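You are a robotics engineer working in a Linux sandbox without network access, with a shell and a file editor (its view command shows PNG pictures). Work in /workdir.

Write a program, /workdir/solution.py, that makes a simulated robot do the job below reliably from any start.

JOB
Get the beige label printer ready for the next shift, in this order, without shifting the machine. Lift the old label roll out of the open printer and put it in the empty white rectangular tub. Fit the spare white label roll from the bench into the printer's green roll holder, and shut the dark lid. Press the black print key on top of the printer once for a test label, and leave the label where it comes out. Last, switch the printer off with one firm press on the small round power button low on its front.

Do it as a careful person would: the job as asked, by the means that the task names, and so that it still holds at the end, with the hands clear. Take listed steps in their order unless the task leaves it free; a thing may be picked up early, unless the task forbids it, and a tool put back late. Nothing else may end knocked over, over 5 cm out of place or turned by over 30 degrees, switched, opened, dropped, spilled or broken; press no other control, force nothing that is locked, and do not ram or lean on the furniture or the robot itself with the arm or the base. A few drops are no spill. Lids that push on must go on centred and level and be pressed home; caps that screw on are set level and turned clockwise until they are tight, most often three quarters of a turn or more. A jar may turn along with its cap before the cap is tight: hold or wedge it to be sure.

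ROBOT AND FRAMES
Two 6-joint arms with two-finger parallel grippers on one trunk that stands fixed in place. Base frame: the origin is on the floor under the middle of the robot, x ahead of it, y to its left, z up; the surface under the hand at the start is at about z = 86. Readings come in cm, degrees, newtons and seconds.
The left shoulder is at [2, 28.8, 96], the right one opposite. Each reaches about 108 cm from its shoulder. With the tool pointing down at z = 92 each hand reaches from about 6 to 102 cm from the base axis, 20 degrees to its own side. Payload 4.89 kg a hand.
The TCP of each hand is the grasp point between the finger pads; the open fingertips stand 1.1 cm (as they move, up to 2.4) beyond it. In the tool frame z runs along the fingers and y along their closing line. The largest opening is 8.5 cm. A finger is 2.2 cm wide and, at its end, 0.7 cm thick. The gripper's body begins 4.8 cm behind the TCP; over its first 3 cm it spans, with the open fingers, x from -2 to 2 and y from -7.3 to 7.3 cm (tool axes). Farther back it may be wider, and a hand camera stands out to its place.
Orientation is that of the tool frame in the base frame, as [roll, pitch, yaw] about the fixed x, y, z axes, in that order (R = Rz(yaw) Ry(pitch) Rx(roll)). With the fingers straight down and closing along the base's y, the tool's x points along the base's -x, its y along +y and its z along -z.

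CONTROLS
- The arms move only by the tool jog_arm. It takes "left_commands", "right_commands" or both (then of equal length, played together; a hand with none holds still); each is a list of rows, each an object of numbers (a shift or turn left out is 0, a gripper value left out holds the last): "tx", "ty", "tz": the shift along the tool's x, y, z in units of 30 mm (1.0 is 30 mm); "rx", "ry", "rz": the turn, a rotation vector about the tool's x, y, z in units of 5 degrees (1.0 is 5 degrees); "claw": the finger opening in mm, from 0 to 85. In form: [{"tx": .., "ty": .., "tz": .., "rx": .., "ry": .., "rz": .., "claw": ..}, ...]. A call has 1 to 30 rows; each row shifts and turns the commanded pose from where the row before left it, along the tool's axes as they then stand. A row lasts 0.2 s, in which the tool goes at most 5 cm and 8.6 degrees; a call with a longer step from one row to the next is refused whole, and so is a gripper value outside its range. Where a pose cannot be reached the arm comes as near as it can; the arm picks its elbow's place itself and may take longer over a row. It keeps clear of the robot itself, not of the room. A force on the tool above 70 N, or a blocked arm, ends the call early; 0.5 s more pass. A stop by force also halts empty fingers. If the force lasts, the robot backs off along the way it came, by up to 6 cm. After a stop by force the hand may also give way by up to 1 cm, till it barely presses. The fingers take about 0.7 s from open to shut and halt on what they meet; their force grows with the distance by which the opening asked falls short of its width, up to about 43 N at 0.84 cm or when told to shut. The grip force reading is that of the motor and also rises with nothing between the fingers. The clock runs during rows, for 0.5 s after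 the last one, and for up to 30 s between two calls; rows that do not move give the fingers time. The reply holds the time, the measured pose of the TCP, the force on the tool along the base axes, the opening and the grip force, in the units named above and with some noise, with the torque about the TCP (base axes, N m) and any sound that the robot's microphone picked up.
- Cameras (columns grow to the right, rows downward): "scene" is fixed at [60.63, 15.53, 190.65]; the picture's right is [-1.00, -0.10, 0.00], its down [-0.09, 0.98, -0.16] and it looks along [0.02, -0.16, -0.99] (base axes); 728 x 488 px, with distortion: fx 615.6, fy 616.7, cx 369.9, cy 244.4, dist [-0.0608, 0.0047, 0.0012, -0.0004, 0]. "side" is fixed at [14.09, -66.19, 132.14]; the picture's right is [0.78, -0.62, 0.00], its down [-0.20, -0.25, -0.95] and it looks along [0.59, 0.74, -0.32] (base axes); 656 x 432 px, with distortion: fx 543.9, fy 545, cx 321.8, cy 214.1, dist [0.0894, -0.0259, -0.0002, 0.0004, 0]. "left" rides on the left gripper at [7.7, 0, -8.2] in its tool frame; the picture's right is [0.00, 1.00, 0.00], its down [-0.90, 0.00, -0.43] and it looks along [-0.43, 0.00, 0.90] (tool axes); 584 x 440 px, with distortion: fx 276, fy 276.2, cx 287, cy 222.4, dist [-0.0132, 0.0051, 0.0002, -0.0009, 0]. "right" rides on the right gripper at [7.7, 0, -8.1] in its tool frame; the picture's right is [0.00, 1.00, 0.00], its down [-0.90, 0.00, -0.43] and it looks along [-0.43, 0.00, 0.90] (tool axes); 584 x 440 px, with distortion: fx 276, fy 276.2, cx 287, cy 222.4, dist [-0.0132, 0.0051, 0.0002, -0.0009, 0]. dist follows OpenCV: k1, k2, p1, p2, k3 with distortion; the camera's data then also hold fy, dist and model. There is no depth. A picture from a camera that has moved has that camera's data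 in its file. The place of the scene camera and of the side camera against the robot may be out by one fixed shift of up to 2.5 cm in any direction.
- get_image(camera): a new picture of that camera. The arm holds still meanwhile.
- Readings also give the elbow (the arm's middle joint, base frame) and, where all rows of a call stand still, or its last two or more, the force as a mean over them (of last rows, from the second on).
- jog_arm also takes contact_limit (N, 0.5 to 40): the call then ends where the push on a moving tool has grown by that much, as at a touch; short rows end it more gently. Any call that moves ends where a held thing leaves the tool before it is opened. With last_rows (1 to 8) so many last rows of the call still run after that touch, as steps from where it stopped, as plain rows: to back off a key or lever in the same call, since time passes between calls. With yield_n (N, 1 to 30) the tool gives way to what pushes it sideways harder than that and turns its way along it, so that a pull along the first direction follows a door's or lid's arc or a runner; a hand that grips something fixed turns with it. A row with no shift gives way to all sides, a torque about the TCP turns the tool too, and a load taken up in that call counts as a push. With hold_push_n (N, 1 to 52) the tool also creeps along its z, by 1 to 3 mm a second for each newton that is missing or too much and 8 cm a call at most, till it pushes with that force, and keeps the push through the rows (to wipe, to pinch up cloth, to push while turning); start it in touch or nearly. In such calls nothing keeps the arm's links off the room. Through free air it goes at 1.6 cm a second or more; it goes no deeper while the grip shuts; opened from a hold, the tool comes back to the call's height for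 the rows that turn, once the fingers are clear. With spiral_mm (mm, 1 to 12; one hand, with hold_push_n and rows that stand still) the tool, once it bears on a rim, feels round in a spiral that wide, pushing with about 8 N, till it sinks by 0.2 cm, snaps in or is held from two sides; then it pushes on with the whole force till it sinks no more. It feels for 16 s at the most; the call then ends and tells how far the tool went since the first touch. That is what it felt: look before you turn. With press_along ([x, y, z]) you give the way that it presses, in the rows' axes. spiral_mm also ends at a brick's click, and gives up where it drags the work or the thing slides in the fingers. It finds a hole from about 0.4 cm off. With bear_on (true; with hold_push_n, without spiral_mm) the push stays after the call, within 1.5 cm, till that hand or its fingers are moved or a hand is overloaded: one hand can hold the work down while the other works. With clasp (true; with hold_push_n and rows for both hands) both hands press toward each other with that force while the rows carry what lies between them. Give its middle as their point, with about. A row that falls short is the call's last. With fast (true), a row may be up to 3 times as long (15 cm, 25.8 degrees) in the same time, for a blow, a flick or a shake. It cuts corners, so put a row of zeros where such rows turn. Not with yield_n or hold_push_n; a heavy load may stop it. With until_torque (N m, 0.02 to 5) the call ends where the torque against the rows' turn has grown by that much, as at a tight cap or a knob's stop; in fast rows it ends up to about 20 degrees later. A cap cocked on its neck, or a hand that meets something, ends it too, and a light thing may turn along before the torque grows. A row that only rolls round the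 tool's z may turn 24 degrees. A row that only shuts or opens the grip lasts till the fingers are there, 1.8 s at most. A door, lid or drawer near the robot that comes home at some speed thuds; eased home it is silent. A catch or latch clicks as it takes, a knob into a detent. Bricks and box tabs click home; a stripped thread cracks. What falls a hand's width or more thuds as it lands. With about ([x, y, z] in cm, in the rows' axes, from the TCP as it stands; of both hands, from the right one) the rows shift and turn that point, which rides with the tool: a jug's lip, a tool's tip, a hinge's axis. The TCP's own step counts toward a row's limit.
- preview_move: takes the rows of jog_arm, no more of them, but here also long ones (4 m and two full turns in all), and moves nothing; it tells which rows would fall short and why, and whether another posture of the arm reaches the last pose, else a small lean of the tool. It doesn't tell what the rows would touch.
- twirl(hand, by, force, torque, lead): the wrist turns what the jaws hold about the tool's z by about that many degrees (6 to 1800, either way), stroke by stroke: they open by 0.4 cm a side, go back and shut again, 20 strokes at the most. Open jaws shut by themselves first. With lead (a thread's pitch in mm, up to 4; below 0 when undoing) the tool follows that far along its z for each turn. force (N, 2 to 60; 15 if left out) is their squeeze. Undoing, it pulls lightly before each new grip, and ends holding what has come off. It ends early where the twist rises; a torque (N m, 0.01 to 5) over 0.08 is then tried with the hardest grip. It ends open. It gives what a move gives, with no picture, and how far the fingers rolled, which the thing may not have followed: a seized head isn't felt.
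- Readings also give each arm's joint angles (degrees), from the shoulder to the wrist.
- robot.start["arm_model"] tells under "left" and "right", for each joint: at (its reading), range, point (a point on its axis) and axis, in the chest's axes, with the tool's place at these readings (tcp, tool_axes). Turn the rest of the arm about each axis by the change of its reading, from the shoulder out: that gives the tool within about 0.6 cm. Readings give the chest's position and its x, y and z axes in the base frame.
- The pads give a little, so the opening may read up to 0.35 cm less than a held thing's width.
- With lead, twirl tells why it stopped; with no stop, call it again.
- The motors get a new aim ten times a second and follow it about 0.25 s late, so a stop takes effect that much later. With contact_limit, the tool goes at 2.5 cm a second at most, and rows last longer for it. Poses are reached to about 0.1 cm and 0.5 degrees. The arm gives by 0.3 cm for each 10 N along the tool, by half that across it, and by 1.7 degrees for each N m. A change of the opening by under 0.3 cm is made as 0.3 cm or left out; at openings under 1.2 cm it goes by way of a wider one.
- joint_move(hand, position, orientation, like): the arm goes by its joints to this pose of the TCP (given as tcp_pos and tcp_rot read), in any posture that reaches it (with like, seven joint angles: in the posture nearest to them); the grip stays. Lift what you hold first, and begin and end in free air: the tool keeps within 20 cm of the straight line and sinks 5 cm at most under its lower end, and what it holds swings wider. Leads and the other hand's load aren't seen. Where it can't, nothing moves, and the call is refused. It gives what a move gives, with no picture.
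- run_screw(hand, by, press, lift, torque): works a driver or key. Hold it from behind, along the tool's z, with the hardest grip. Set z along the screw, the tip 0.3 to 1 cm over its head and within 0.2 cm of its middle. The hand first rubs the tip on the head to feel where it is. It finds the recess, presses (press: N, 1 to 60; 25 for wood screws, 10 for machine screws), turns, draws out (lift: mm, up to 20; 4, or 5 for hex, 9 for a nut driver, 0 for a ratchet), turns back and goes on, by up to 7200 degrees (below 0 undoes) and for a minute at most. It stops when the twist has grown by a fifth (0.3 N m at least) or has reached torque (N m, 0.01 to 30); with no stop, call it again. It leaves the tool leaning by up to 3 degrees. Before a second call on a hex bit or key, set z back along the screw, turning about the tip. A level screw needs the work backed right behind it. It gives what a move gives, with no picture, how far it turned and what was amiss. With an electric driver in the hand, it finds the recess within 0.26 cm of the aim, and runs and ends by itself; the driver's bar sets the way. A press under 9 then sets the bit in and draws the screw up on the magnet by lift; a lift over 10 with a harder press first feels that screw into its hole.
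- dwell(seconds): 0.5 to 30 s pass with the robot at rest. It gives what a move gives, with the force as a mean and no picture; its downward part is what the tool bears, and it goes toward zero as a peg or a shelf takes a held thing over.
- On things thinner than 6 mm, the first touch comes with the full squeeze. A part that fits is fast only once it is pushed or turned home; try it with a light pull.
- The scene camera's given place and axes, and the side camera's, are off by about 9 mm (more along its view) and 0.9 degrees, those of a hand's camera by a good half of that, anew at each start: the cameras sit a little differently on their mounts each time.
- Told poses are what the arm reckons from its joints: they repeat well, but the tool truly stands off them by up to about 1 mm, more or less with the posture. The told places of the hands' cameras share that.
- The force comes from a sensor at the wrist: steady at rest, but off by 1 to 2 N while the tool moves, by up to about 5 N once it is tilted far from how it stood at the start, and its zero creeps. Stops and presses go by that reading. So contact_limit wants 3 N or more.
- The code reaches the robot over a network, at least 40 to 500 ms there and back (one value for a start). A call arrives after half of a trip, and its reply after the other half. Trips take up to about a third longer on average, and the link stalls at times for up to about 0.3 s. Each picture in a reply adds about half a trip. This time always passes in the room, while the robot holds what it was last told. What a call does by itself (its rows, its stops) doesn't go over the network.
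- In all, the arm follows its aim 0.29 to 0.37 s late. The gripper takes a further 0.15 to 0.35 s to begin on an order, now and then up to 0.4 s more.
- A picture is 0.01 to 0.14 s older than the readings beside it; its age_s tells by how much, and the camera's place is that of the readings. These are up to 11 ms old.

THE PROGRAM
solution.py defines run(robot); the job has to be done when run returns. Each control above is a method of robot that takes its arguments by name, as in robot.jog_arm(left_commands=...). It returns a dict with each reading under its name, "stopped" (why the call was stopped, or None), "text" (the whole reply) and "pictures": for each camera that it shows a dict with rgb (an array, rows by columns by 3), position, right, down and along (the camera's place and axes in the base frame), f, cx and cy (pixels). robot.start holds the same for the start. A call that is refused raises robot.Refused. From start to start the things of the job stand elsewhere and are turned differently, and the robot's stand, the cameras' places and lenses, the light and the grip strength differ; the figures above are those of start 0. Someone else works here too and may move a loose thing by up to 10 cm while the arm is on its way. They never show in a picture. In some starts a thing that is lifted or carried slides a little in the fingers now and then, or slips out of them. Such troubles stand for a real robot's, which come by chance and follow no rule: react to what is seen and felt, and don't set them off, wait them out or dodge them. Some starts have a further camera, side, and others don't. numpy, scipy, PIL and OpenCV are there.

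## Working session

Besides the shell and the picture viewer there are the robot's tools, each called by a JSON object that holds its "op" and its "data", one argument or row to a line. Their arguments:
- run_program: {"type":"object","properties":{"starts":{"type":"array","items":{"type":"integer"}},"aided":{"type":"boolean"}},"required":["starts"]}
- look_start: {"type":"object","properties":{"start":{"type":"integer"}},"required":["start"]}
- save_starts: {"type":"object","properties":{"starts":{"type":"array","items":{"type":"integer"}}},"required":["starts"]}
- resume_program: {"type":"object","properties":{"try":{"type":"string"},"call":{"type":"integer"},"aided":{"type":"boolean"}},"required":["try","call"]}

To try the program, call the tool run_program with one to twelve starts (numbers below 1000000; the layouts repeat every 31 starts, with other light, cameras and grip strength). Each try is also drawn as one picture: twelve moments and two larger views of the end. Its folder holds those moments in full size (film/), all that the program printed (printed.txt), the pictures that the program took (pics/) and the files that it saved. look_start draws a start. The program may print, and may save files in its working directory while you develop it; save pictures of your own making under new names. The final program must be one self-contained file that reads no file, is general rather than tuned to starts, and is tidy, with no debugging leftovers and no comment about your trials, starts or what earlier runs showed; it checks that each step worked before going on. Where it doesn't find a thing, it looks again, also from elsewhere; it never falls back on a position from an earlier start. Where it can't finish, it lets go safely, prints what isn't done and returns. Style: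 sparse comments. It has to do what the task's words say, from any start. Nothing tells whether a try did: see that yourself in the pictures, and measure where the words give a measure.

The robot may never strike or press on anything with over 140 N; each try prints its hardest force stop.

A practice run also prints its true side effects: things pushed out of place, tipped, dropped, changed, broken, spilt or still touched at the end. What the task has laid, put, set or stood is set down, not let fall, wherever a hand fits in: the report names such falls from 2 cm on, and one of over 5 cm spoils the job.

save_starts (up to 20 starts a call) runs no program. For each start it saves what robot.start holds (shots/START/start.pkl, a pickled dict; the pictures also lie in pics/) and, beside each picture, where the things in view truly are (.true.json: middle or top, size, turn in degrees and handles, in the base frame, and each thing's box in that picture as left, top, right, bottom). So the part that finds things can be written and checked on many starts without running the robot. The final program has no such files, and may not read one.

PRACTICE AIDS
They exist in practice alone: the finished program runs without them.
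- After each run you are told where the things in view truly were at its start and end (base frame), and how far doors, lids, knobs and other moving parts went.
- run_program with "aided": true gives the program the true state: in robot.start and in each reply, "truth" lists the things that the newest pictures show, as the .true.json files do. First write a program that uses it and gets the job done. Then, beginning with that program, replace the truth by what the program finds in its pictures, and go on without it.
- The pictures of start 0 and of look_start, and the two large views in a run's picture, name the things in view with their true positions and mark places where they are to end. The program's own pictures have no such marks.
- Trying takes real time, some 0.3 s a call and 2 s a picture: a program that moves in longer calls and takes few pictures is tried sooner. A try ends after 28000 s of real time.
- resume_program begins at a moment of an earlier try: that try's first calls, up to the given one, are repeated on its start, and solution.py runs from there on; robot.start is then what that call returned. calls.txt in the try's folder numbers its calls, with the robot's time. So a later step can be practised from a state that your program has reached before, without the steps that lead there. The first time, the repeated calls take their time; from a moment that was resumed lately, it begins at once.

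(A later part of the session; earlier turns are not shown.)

```bash
cd /workdir && wc -l src/*.py && cat dev/build.sh && cat src/a_head.py src/b_vision.py
```

```text
   97 src/a_head.py
  398 src/b_vision.py
  135 src/c_arms.py
  430 src/d_job.py
   29 src/z_collect.py
   93 src/z_debug.py
 1182 total
#!/bin/sh
cd /workdir; cat src/a_head.py src/b_vision.py src/c_arms.py src/d_job.py > solution.py
for f in "$@"; do cat src/$f.py >> solution.py; done
python3 -m py_compile solution.py && wc -l solution.py
"""Change a label printer's roll, shut its lid, print a test label and switch it off.

Lengths are in cm, angles in degrees, forces in N. The printer's frame lies on the bench
under the middle of the roll holder, with x toward the back of the machine and z up.
"""
import itertools
from collections import namedtuple
from contextlib import suppress

import cv2
import numpy as np
from numpy.linalg import norm
from scipy.ndimage import map_coordinates
from scipy.optimize import least_squares, minimize
from scipy.spatial.transform import Rotation

NOMINAL_BENCH_Z = 86.0
TRAVEL_HEIGHT, OVER_LID, HOVER = 18.7, 28.5, 6.0
HINT_SCORE, PRINTER_SCORE, TUB_SCORE, ROLL_SCORE = 0.02, 0.25, 0.15, 0.28

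ROLL_RADIUS, CORE_RADIUS, ROLL_WIDTH, LABEL_WIDTH = 3.6, 1.27, 6.2, 5.8
OPENINGS = {ROLL_WIDTH: 7.6, 2 * ROLL_RADIUS: 8.0}
TUB_HALF, TUB_HEIGHT, TUB_WALL, TUB_FLOOR = np.array([5.0, 6.5]), 4.0, 0.6, 0.3

BODY = np.array([(-11.3, -6.5, 0.0), (7.9, 6.5, 9.0)])
BAY = np.array([(-6.7, -6.1, 2.0), (7.4, 6.1, 15.0)])
SIDE_PLATE = np.array([(-3.1, 3.2, 0.0), (3.1, 3.8, 5.55)])
PLATEN = np.array([(-6.7, -3.5, 7.5), (-5.7, 3.5, 8.45)])
HOLDER = np.array([0.0, 0.0, 4.4])
PRINT_KEY = np.array([-9.2, -4.0, 8.85])
POWER_KEY = np.array([-11.25, -4.0, 2.5])
DISPLAY = np.array([-9.2, 3.9, 8.6])
SHELF = np.array([-12.3, 0.0, 5.3])
HINGE = np.array([8.0, 0.0, 9.0])
LID_LENGTH, LID_THICKNESS, LID_OPEN = 15.2, 1.2, 78.0

CAMERA = np.array([7.7, 0.0, -8.2])
CAMERA_AXES = Rotation.from_euler("zy", [90, -25.5], degrees=True).as_matrix()
UP = np.array([0.0, 0.0, 1.0])

Found = namedtuple("Found", "pose score")
Load = namedtuple("Load", "centre axes width")


class Trouble(Exception):
    """A step did not work."""


class Slip(Trouble):
    """A roll has left the fingers."""


class OutOfReach(Trouble):
    """The other hand may do better."""


def turn(axes, degrees):
    return Rotation.from_euler(axes, degrees, degrees=True).as_matrix()


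def wrap(angle, period):
    return (angle + period / 2) % period - period / 2


def unit(vectors):
    return vectors / (norm(vectors, axis=-1, keepdims=True) + 1e-9)


def apart(first, second):
    return norm(first[:2] - second[:2])


def place(pose, points):
    """Points of a thing at pose (x, y, z, yaw, ...) in the base frame."""
    return np.asarray(points, float) @ turn("z", pose[3]).T + pose[:3]


def local(pose, points):
    return (points[..., :3] - pose[:3]) @ turn("z", pose[3])


def box_distance(points, low, high):
    """Distance from points to a box; negative inside it."""
    excess = np.maximum(low - points, points - high)
    return norm(np.maximum(excess, 0), axis=-1) + np.minimum(excess.max(-1), 0)


def rectangle(centre, half_x, half_y):
    corners = np.array([(-1, -1, 0), (1, -1, 0), (1, 1, 0), (-1, 1, 0)])
    return np.asarray(centre) + corners * (half_x, half_y, 0)


def circle(centre, radius, count=24):
    angles = np.linspace(0, 2 * np.pi, count, endpoint=False)
    return np.asarray(centre) + radius * np.c_[np.cos(angles), np.sin(angles), np.zeros(count)]


# ---------------------------------------------------------------- pictures

class Camera:
    """A picture's geometry. `fix` shifts and turns the told mount along its own axes."""

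    def __init__(self, picture, fix=None):
        self.origin = np.array(picture["position"], float)
        axes = np.array([picture["right"], picture["down"], picture["along"]], float).T
        self.axes = Rotation.from_matrix(axes).as_matrix()
        if fix is not None:
            self.origin = self.origin + self.axes @ fix[:3]
            self.axes = self.axes @ Rotation.from_rotvec(fix[3:6], degrees=True).as_matrix()
        self.focal = np.array([picture["f"], picture.get("fy", picture["f"])], float)
        self.centre = np.array([picture["cx"], picture["cy"]], float)
        self.dist = np.array(picture.get("dist", np.zeros(5)), float)

    def _distort(self, xy):
        k1, k2, p1, p2, k3 = self.dist
        x, y = xy[..., 0], xy[..., 1]
        r = np.minimum(x * x + y * y, 4.0)
        gain = 1 + r * (k1 + r * (k2 + r * k3))
        return np.stack([x * gain + 2 * p1 * x * y + p2 * (r + 2 * x * x),
                         y * gain + 2 * p2 * x * y + p1 * (r + 2 * y * y)], -1)

    def project(self, points):
        rays = (np.asarray(points, float) - self.origin) @ self.axes
        xy = rays[..., :2] / np.maximum(rays[..., 2:], 0.01)
        return self._distort(np.clip(xy, -3, 3)) * self.focal + self.centre

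    def on_plane(self, pixels, z):
        seen = (np.asarray(pixels, float) - self.centre) / self.focal
        xy = seen
        for _ in range(4):
            xy = xy + seen - self._distort(xy)
        rays = np.c_[xy, np.ones(len(xy))] @ self.axes.T
        return self.origin + rays * ((z - self.origin[2]) / rays[:, 2:])

    def scale(self, point):
        """Pixels to the cm at a point."""
        return self.focal[0] / max((point - self.origin) @ self.axes[:, 2], 3.0)


def ramp(values, zero, one):
    return np.clip((values - zero) / (one - zero), 0, 1)


def colour_terms(rgb):
    red, green, blue = np.log(cv2.GaussianBlur(rgb.astype(np.float32), (0, 0), 0.7) + 8).transpose(2, 0, 1)
    return red, green, blue, red - blue, green - (red + blue) / 2


def bench_colour(rgb):
    """Warmth and green tinge of the wooden bench, which take out a camera's colour cast."""
    _, green, _, warmth, tinge = colour_terms(rgb)
    wood = (warmth > np.percentile(warmth, 80) - 0.17) & (green > np.median(green) - 0.4)
    return np.median(warmth[wood]), np.median(tinge[wood])


class View(Camera):
    """A picture with its colour maps and a mask of the pixels that show the room."""

    def __init__(self, picture, wood, fix=None):
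        super().__init__(picture, fix)
        self.rgb = picture["rgb"]
        red, green, blue, warmth, tinge = colour_terms(self.rgb)
        warmth, tinge, light = warmth - wood[0], tinge - wood[1], green - np.percentile(green, 75)
        yellow = ramp(tinge - 0.114 * warmth, 0.012, 0.065) * ramp(warmth, -0.42, -0.28) * ramp(light, -1.9, -1.4)
        self.maps = {"white": ramp(np.abs(warmth + 0.42), 0.375, 0.075) * ramp(light, -1.3, -0.9),
                     "paper": blue - ramp(warmth, -0.44, 0.0) * 0.6,
                     "cool": ramp(warmth, -0.1, -0.44),
                     "yellow": yellow,
                     "dark": -red / 1.2,
                     "dim": -np.exp(red) / 255,
                     "cyan": ramp(green - red, 0.15, 0.65)}
        self.free = np.ones(yellow.shape, np.uint8)
        self._blurred = {}

    def hide(self, points):
        hull = cv2.convexHull(self.project(points).round().astype(np.int32))
        cv2.fillConvexPoly(self.free, hull, 0)

    def shows(self, pixels):
        return map_coordinates(self.free, [pixels[..., 1], pixels[..., 0]], order=0) > 0

    def read(self, name, pixels, blur=0.0):
        key = name, round(blur * 2) / 2
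        if key not in self._blurred:
            self._blurred[key] = cv2.GaussianBlur(self.maps[name], (0, 0), key[1]) if key[1] else self.maps[name]
        return map_coordinates(self._blurred[key], [pixels[..., 1], pixels[..., 0]], order=1, mode="nearest")

    def patch(self, name, pose, centre, half_x, half_y, pitch=0.1):
        """A level rectangle of a thing, seen square on."""
        x, y = np.meshgrid(np.arange(-half_x, half_x, pitch), np.arange(-half_y, half_y, pitch), indexing="ij")
        return self.read(name, self.project(place(pose, np.stack([x, y, 0 * x], -1) + centre)))


# ---------------------------------------------------------------- outlines of the things
# An outline is a list of (colour map, pixels, outward normals); the map is high on the inner side.

def border(name, pixels, count):
    hull = cv2.convexHull(pixels.astype(np.float32))[:, 0].astype(float)
    sides = np.roll(hull, -1, axis=0) - hull
    lengths = norm(sides, axis=1) + 1e-9
    ends = np.cumsum(lengths)
    along = (np.arange(count) + 0.5) / count * ends[-1]
    i = np.searchsorted(ends, along)
    tangents = sides[i] / lengths[i, None]
    points = hull[i] + tangents * (along - ends[i] + lengths[i])[:, None]
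    return name, points, np.c_[tangents[:, 1], -tangents[:, 0]]


def curve(name, pixels, inside):
    tangents = np.gradient(pixels, axis=0)
    normals = np.c_[tangents[:, 1], -tangents[:, 0]] / (norm(tangents, axis=1)[:, None] + 1e-9)
    return name, pixels, normals * np.sign(np.sum(normals * (pixels - inside)))


def printer_outline(view, pose):
    shelf = border("dark", view.project(place(pose, rectangle(SHELF, 1.2, 3.75))), 24)
    return [border("dark", view.project(place(pose, circle(PRINT_KEY - 0.15 * UP, 1.11))), 32),
            border("dark", view.project(place(pose, rectangle(DISPLAY, 0.8, 2.1))), 48), shelf]


def tub_outline(view, pose):
    corners = np.r_[rectangle(TUB_HEIGHT * UP, *TUB_HALF), rectangle(0 * UP, *TUB_HALF)]
    return [border("white", view.project(place(pose, corners)), 120)]


def contrasts(view, outline, pose, reach):
    """For each edge, the contrast across it at its samples; nan where the picture does not show them."""
    span = max(reach * view.scale(pose[:3]), 1.0)
    result = []
    for name, pixels, normals in outline(view, pose):
        across = pixels + np.multiply.outer([-span, span], normals)
        inner, outer = view.read(name, across, (span - 1) / 2)
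        result.append(np.where(view.shows(across).all(0), np.minimum(inner - outer, 1.0), np.nan))
    return result


def fit(views, outline, pose, steps, reaches):
    """Slides an outline onto the pictures along the rows of `steps` (changes of pose worth about 1 cm)."""
    pose, steps = np.array(pose, float), np.asarray(steps, float)

    def cost(x, start, reach):
        values = np.concatenate([edge for view in views for edge in contrasts(view, outline, start + x @ steps, reach)])
        shown = np.isfinite(values)
        return -values[shown].sum() / max(shown.sum(), 0.35 * len(values))

    for reach in reaches:
        simplex = np.r_[np.zeros((1, len(steps))), reach * np.eye(len(steps))]
        best = minimize(cost, simplex[0], (pose, reach), "Nelder-Mead",
                        options={"initial_simplex": simplex, "xatol": reach / 12, "fatol": 1.0})
        pose = pose + best.x @ steps
    return Found(pose, -best.fun)


def plan_peaks(view, name, z, patterns, count, fill=1):
    """Best places (x, y, yaw) of patterns of weighted rectangles in a plan of the bench at height z."""
    pitch = 0.3
    x, y = np.meshgrid(np.arange(30, 115, pitch), np.arange(-70, 60, pitch), indexing="ij")
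    pixels = view.project(np.stack([x, y, np.full_like(x, z)], -1))
    shown = view.shows(pixels)
    plan = view.read(name, pixels).astype(np.float32)
    plan[~shown] = np.median(plan[shown]) if shown.any() else 0
    plan = cv2.morphologyEx(plan, cv2.MORPH_CLOSE, np.ones((fill, fill), np.uint8))
    best, yaws = np.full(plan.shape, -np.inf, np.float32), np.zeros(plan.shape)
    u, v = np.mgrid[-36:37, -36:37] * pitch
    for yaw, parts in patterns:
        c, s = np.cos(np.radians(yaw)), np.sin(np.radians(yaw))
        kernel = np.zeros(u.shape, np.float32)
        for weight, (mid_x, mid_y), (half_x, half_y) in parts:
            part = (np.abs(c * u + s * v - mid_x) < half_x) & (np.abs(c * v - s * u - mid_y) < half_y)
            kernel += weight * part / part.sum()
        response = cv2.filter2D(plan, -1, kernel)
        yaws[response > best] = yaw
        best = np.maximum(best, response)
    peaks = (best == cv2.dilate(best, np.ones((13, 13), np.uint8))) & shown
    order = np.argsort(-best[peaks])[:count]
    return np.c_[x[peaks], y[peaks], yaws[peaks]][order]


# ---------------------------------------------------------------- finding the things
# Each finder lists what it found, best first; it tries the `likely` poses besides its own search.

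def on_bench(yaw_step):
    return np.diag([1.0, 1.0, 0.0, yaw_step])[[0, 1, 3]]


def ranked(found):
    return sorted(found, key=lambda f: -f.score)


def fit_printer(view, pose):
    steps = on_bench(10.0)
    steps[2, :2] = np.radians(10.0) * turn("z", pose[3])[:2, 1] * -DISPLAY[0]
    pose = fit([view], printer_outline, pose, steps, (0.45, 0.25, 0.1)).pose
    key, display, shelf = contrasts(view, printer_outline, pose, 0.15)
    if not np.isfinite(np.r_[key, display]).all():
        return Found(pose, 0.0)
    second = np.nanmax([np.percentile(key, 35), np.percentile(shelf, 35)])
    return Found(pose, min(np.percentile(display, 35), second))


def find_printer(view, bench_z, likely):
    key, display, panel = (0, -4), (0, 3.9), (0, 0)
    parts = [(1, key, (0.8, 0.8)), (-0.7, key, (1.8, 1.9)), (1.5, display, (0.8, 2.1)),
             (-1.3, display, (1.6, 2.5)), (-0.5, panel, (1.6, 1.5))]
    patterns = [(yaw, parts) for yaw in range(-60, 61, 6)]
    peaks = [peak for fill in (1, 5) for peak in plan_peaks(view, "dark", bench_z + DISPLAY[2], patterns, 6, fill)]
    parts = [(1, display, (0.6, 1.8)), (-1, display, (2.0, 2.6))]
    peaks += list(plan_peaks(view, "cyan", bench_z + DISPLAY[2], [(yaw, parts) for yaw, _ in patterns], 3))
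    poses = [np.r_[place(np.array([x, y, bench_z, yaw]), [-DISPLAY[0], 0, 0]), yaw] for x, y, yaw in peaks]
    return ranked(fit_printer(view, pose) for pose in poses + likely)


def darker_than_panel(view, printer, centre, half_x, half_y, percentile):
    panel = np.median(view.patch("dark", printer, (DISPLAY[0], -0.5, DISPLAY[2]), 1.2, 1.5))
    return np.percentile(view.patch("dark", printer, centre, half_x, half_y), percentile) - panel


def lid_covers_bay(view, printer):
    return darker_than_panel(view, printer, (-1.5, 0, HINGE[2] + LID_THICKNESS), 3, 3, 30) > 0.08


def label_is_out(view, printer):
    return darker_than_panel(view, printer, SHELF + 0.5 * UP, 0.7, 2.2, 40) < 0.55


def display_is_lit(view, printer):
    return darker_than_panel(view, printer, DISPLAY, 0.55, 1.7, 10) < 0.6


def fit_tub(view, pose):
    pose = fit([view], tub_outline, pose, on_bench(9.0), (0.5, 0.2)).pose
    rim = contrasts(view, tub_outline, pose, 0.3)[0]
    return Found(pose, np.nanpercentile(rim, 20) if np.isfinite(rim).mean() > 0.6 else 0.0)


def find_tub(view, bench_z, likely):
    parts = [(2, (0, 0), TUB_HALF), (-2, (0, 0), np.add(TUB_HALF, 2.2))]
    patterns = [(yaw, parts) for yaw in range(0, 180, 12)]
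    found = [fit_tub(view, pose) for pose in likely]
    for x, y, yaw in plan_peaks(view, "white", bench_z + TUB_HEIGHT * 0.6, patterns, 6):
        starts = [fit([view], tub_outline, [x, y, bench_z, yaw + extra], on_bench(9.0), (1.2,))
                  for extra in (0, 45, 90, 135)]
        found.append(fit_tub(view, ranked(starts)[0].pose))
    return ranked(found)


def roll_evidence(view, rolls, reach):
    """Weighted sum of the contrasts at a roll's edges, and of the weights, for many poses (middle, axis) at once."""
    centres, axes = rolls[:, None, :3], rolls[:, None, 3:]
    eye = view.origin - centres
    offset = np.sum(eye * axes, -1)
    toward = unit(eye - offset[..., None] * axes)
    aside, distance = np.cross(axes, toward), np.sum(eye * toward, -1)
    limit = np.arccos(ROLL_RADIUS / np.maximum(distance, ROLL_RADIUS))
    side_seen = ramp((distance - ROLL_RADIUS) / norm(eye, axis=-1), 0.0, 0.5)
    face_seen = ramp((np.abs(offset) - ROLL_WIDTH / 2) / norm(eye, axis=-1), 0.1, 0.45)
    scale = view.scale(np.median(rolls[:, :3], axis=0))
    reach = max(reach, 1 / scale)

    def pixels(along, angle, radius):
        along, angle = np.broadcast_arrays(along, angle)
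        ring = np.cos(angle)[..., None] * toward + np.sin(angle)[..., None] * aside
        return view.project(centres + along[..., None] * axes + radius * ring)

    sides, spread = np.tile([-1.0, 1.0], 12), np.linspace(-0.88, 0.88, 24)
    round_face, face = np.linspace(0, 2 * np.pi, 24, endpoint=False), np.sign(offset) * ROLL_WIDTH / 2
    label = pixels(sides * (LABEL_WIDTH / 2 - reach), spread * limit, ROLL_RADIUS)
    margin = pixels(sides * (LABEL_WIDTH / 2 + min(reach, 0.12)), spread * limit, ROLL_RADIUS)
    edges = [("paper", side_seen / 2, label, pixels(sides * (LABEL_WIDTH / 2 + reach), spread * limit, ROLL_RADIUS)),
             ("cool", side_seen / 2, label, margin), ("yellow", side_seen, margin, label),
             ("paper", side_seen, *(pixels(spread * LABEL_WIDTH / 2, sides * limit, ROLL_RADIUS + r) for r in (-reach, reach))),
             ("yellow", face_seen * 0.7, *(pixels(face, round_face, ROLL_RADIUS + r) for r in (-reach, reach))),
             ("yellow", face_seen * 0.8, *(pixels(face, round_face, CORE_RADIUS + r) for r in (reach, -reach)))]
    total = weights = 0.0
    for name, weight, inner, outer in edges:
        contrast = view.read(name, inner, (reach * scale - 1) / 2) - view.read(name, outer, (reach * scale - 1) / 2)
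        shown = view.shows(inner) & view.shows(outer)
        total = total + np.mean(weight * shown * np.clip(contrast, -0.3, 0.8), axis=1)
        weights = weights + weight[:, 0] * np.maximum(shown.mean(1), 0.7)
    return total, weights


def fit_roll(views, rolls, freedom, reaches):
    """Breeds the best pose from rough ones; `freedom` scales the random steps."""
    random = np.random.default_rng(0)
    for i, reach in enumerate(reaches):
        parents, rolls = len(rolls), np.resize(rolls, (max(len(rolls), 400), 6))
        rolls[parents:] += random.normal(size=rolls[parents:].shape) * freedom * reach * 0.87 ** i
        rolls[:, 3:] = unit(rolls[:, 3:])
        total, weights = np.sum([roll_evidence(view, rolls, reach) for view in views], axis=0)
        scores = total / np.maximum(weights, 1e-6)
        rolls = rolls[np.argsort(-scores)[:max(48 >> i // 2, 4)]]
    return Found(rolls[0], scores.max())


def find_rolls(views, bench_z, likely):
    """With one view only, a roll is taken to rest on the bench."""
    random, spots = np.random.default_rng(0), []
    for view, (name, half) in itertools.product(views, (("white", 2.6), ("yellow", 3.6))):
        patterns = [(0, [(1, (0, 0), (half, half)), (-1, (0, 0), (half + 2.4, half + 2.4))])]
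        for peak in plan_peaks(view, name, bench_z + 6, patterns, 5 // len(views)):
            if all(apart(peak, spot) > 2.5 for spot, _ in spots):
                spots.append((np.r_[peak[:2], bench_z + 6], view))
    found, rise = [], float(len(views) > 1)
    freedom, reaches = np.array([1, 1, rise, 0.25, 0.25, 0.25]), (0.9, 0.7, 0.5, 0.35, 0.25, 0.17, 0.12, 0.1, 0.1)
    for spot, view in spots:
        ray = (spot - view.origin) / (spot - view.origin)[2]
        centres = spot + ray * (rise * 9 * random.random((1500, 1)) ** 2 - 2.5)
        rolls = np.c_[centres + random.normal(size=centres.shape) * (1.3, 1.3, 0), random.normal(size=centres.shape)]
        found.append(fit_roll(views, rolls, freedom, reaches))
    for pose in [f.pose for f in ranked(found)[:2]] + likely:
        found.append(fit_roll(views, pose[None], freedom * 1.5, reaches[3:] + reaches[-2:]))
    return ranked(found)


def bare_place(view, near):
    """A point of the bench with room round it, not far from `near`, and how much room."""
    pitch = 0.5
    x, y = np.meshgrid(np.arange(-16, 16, pitch), np.arange(-20, 20, pitch), indexing="ij")
    points = near + np.stack([x, y, 0 * x], -1)
    pixels = view.project(points)
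    bare = view.shows(pixels) & (view.read("cool", pixels, 2) + view.read("yellow", pixels, 2) < 0.5)
    room = cv2.distanceTransform(np.pad(bare, 1).astype(np.uint8), cv2.DIST_L2, 5)[1:-1, 1:-1] * pitch
    best = np.unravel_index(np.argmax(np.minimum(room, 9.0) - 0.1 * np.hypot(x, y)), room.shape)
    return points[best], room[best]


# ---------------------------------------------------------------- the hand cameras' mounting error

def bench_matches(pictures, bench_z):
    """For pairs of pictures, the pixels that show the same specks of the bench."""
    sift = cv2.SIFT_create(1500, contrastThreshold=0.015)
    features = []
    for picture in pictures:
        grey = cv2.cvtColor(picture["rgb"][:int(picture["cy"]) + 15], cv2.COLOR_RGB2GRAY)
        points, descriptors = sift.detectAndCompute(grey, None)
        if len(points) > 20:
            features.append((picture, np.array([p.pt for p in points]) - 0.25, descriptors))
    pairs = []
    for (a, a_points, a_marks), (b, b_points, b_marks) in itertools.combinations(features, 2):
        matches = [m for m, other in cv2.BFMatcher().knnMatch(a_marks, b_marks, k=2) if m.distance < 0.8 * other.distance]
        in_a, in_b = a_points[[m.queryIdx for m in matches]], b_points[[m.trainIdx for m in matches]]
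        near = np.flatnonzero(norm(Camera(a).on_plane(in_a, bench_z) - Camera(b).on_plane(in_b, bench_z), axis=1) < 4)
        if len(near) >= 12:
            keep = near[::max(1, len(near) // 120)]
            pairs.append((a, in_a[keep], b, in_b[keep]))
    return pairs


def finger_outline(view, pose, axes, width):
    tip, gap = 1.1, width / 2
    lines = [((1.1, gap + 0.55, tip - 0.1), (1.1, gap + 0.15, tip - 0.1)),
             ((0.8, gap, tip), (-0.8, gap, tip)), ((-1.1, gap, tip - 0.4), (-1.1, gap, tip - 3.0))]
    return [curve("dim", view.project(pose[:3] + np.linspace(*line, 12) * (1, side, 1) @ axes.T),
                  view.project(pose[:3] + axes @ (0.3, side * (gap + 0.6), 0.0)))
            for line in lines for side in (-1, 1)]


def tool_pose(picture):
    """The tool's position and axes when a hand camera took a picture."""
    camera = Camera(picture)
    axes = camera.axes @ CAMERA_AXES.T
    return camera.origin - axes @ CAMERA, axes


def calibrate(pictures, bench_z, width):
    """A hand camera's `fix` followed by the bench's height, or None.

    The open fingers, close to the lens, give its shift; the bench's grain in several views gives the rest.
    """
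    pairs = bench_matches(pictures, bench_z)
    if len(pairs) < len(pictures):
        return None

    def misses(values, fix, free):
        fix = fix.copy()
        fix[free] = values
        return np.concatenate([(Camera(b, fix).project(Camera(a, fix).on_plane(in_a, fix[6])) - in_b).ravel()
                               for a, in_a, b, in_b in pairs])

    fix, free = np.r_[np.zeros(6), bench_z], list(range(7))
    for tolerance in (5.0, 1.5, 0.6):
        fix = least_squares(misses, fix, loss="cauchy", f_scale=tolerance, args=(fix, free)).x
    position, axes = tool_pose(pictures[0])
    brightest, free = dict(pictures[0], rgb=np.max([picture["rgb"] for picture in pictures], axis=0)), [3, 4, 5, 6]
    for reaches in ((0.5, 0.2, 0.08), (0.15, 0.06), (0.05,)):
        view = View(brightest, (0, 0), fix)
        steps = view.axes.T * [[1], [1], [2]]
        seen = fit([view], lambda v, pose: finger_outline(v, pose, axes, width), position, steps, reaches).pose
        fix[:3] -= (seen - position) @ view.axes
        solution = least_squares(misses, fix[free], loss="cauchy", f_scale=0.6, args=(fix, free))
        fix[free] = solution.x
    return fix if np.median(np.abs(solution.fun)) < 1.2 else None
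```

```bash
cd /workdir && cat src/c_arms.py
```

```text
# ---------------------------------------------------------------- the arms
# A tool pose is a pair (position, axes); a path is a list of tool poses.

def tool(yaw=0.0, tilt=0.0, roll=0.0):
    """Axes of a tool whose fingers lean by `tilt` from straight down toward the heading `yaw`."""
    return turn("yz", [-tilt, yaw]) @ np.diag([-1.0, 1.0, -1.0]) @ turn("z", roll)


def fingertip(width):
    """How far the fingertips stand beyond the TCP at an opening."""
    return np.interp(width, (0, 3, 6.2, 7.6, 8.5), (2.4, 2.3, 1.85, 1.45, 1.1))


def touching(point, direction, axes):
    """The TCP at which shut fingers that move along `direction` first touch a point."""
    corners = rectangle((0, 0, fingertip(0)), 1.1, 0.7) @ axes.T
    lead = corners @ direction
    return point - corners[lead > lead.max() - 0.02].mean(0)


def viewpoint(point, axes, distance):
    """The TCP at which the hand's camera has a point above the fingers in its picture."""
    return point[:3] - axes @ (CAMERA + distance * np.array([-0.2, 0.0, 0.98]))


def gripper_points(width):
    """Points that fill the fingers and outline the wrist and the camera, in the tool frame."""
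    depth, u, v = np.meshgrid(np.arange(0, 9, 0.4), np.linspace(-1, 1, 7), np.linspace(0, 1, 5))
    half_x, thickness = np.interp(depth, (3.3, 4.7), (1.1, 2.0)), np.interp(depth, (0, 3.3, 4.7), (0.7, 1.4, 3.05))
    finger = np.stack([u * half_x, width / 2 + v * thickness, fingertip(width) - depth], -1).reshape(-1, 3)
    wrist = [circle((0, 0, -z), np.interp(z, (8, 14), (3.8, 5.0)), 32) for z in np.arange(8, 26, 0.8)]
    camera = [circle(CAMERA + (0, 0, z), 2.4) for z in (0, -1.2, -2.4)]
    return np.concatenate([finger, finger * (1, -1, 1), *wrist, *camera])


def between(start, path, step, spin_step):
    """The poses along a path, at most a step apart, from its start on."""
    poses = [start]
    for (first, axes), (last, last_axes) in zip([start, *path], path):
        spin = Rotation.from_matrix(axes.T @ last_axes).as_rotvec(degrees=True)
        count = int(np.ceil(max(norm(last - first) / step, norm(spin) / spin_step) - 1e-6))
        poses += [(first + (last - first) * i / count,
                   axes @ Rotation.from_rotvec(spin * i / count, degrees=True).as_matrix()) for i in range(1, count + 1)]
    return poses


def rows_along(start, path, step, spin_step=8.0):
    poses, rows = between(start, path, step, spin_step), []
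    for (first, axes), (last, last_axes) in zip(poses, poses[1:]):
        values = np.r_[(last - first) @ axes / 3, Rotation.from_matrix(axes.T @ last_axes).as_rotvec(degrees=True) / 5]
        rows.append(dict(zip(("tx", "ty", "tz", "rx", "ry", "rz"), values.tolist())))
    return rows


STILL = {"tx": 0.0}


class Hand:
    """One arm with its gripper and camera. `load` tells how a held roll lies in the tool frame."""

    def __init__(self, robot, name, readings):
        self.robot, self.name, self.readings = robot, name, readings
        self.shoulder = np.array(robot.start["arm_model"][name]["point"][0])
        self.fix = self.wood = self.load = None

    @property
    def pose(self):
        return np.array(self.readings[self.name + "_tcp_pos"]), turn("xyz", self.readings[self.name + "_tcp_rot"])

    @property
    def width(self):
        return self.readings[self.name + "_gripper_width"]

    def awkwardness(self, position, axes):
        heading = np.degrees(np.arctan2(*(position[:2] - self.shoulder[:2])[::-1]))
        lean = np.degrees(np.arccos(np.clip(axes[:, 2] @ tool(heading, 10)[:, 2], -1, 1)))
        return lean + 0.15 * np.degrees(Rotation.from_matrix(axes.T @ tool(heading)).magnitude())

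    def reaches(self, *path):
        rows = rows_along(self.pose, path, 60.0, 90.0) or [STILL]
        return "fall short" not in self.robot.preview_move(**{self.name + "_commands": rows})["text"]

    def play(self, rows, **options):
        for i in range(0, len(rows), 30):
            reply = self.robot.jog_arm(**{self.name + "_commands": rows[i:i + 30]}, **options)
            self.readings.update(reply)
            if self.load and (self.width < self.load.width - 0.7 or "left the tool" in str(reply["stopped"])):
                self.load = None
                raise Slip("the roll slipped out of the fingers")
            if reply["stopped"]:
                break
        return reply

    def move(self, *path, step=3.0, **options):
        """Follows a path through free air."""
        for _ in range(2):
            stopped = self.play(rows_along(self.pose, path, step) + [STILL], **options)["stopped"]
            miss = norm(self.pose[0] - path[-1][0])
            if stopped or miss > 1.5:
                raise Trouble(f"the {self.name} hand did not get there ({stopped or 'out of reach'})")
            if miss < 0.15:
                return
            path = path[-1:]

    def shift(self, offset, **options):
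        self.move((self.pose[0] + offset, self.pose[1]), **options)

    def feel(self, position, step, limit):
        """Moves toward a position and tells whether a touch ended the move."""
        rows = rows_along(self.pose, [(position, self.pose[1])], step)
        return bool(self.play(rows + [STILL], contact_limit=limit)["stopped"])

    def grip(self, width):
        self.load = None
        self.play([{"claw": 10.0 * width}])
        self.play([STILL])

    def picture(self):
        return self.robot.get_image(camera=self.name)["pictures"][self.name]

    def look(self):
        """A view with the fingers and their load blanked out."""
        view = View(self.picture(), self.wood, self.fix)
        position, axes = self.pose
        tip, gap = fingertip(self.width), self.width / 2
        finger = np.r_[rectangle((0, gap + 0.6, tip), 1.2, 0.45), rectangle((0, gap + 0.9, tip - 4), 1.2, 0.7)]
        link = np.r_[rectangle((0, gap + 1.2, tip - 3.8), 1.5, 1.0), rectangle((0, 4.6, -6), 2.0, 3.2)]
        for part, side in itertools.product((finger, link, rectangle((0, 3, -6), 3, 5)), (-1, 1)):
            view.hide(position + part * (1, side, 1) @ axes.T)
        if self.load:
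            rims = np.concatenate([circle((0, 0, side * ROLL_WIDTH / 2), ROLL_RADIUS + 0.2) for side in (-1, 1)])
            view.hide(position + (self.load.centre + rims[:, [0, 2, 1]] @ self.load.axes.T) @ axes.T)
        return view
```

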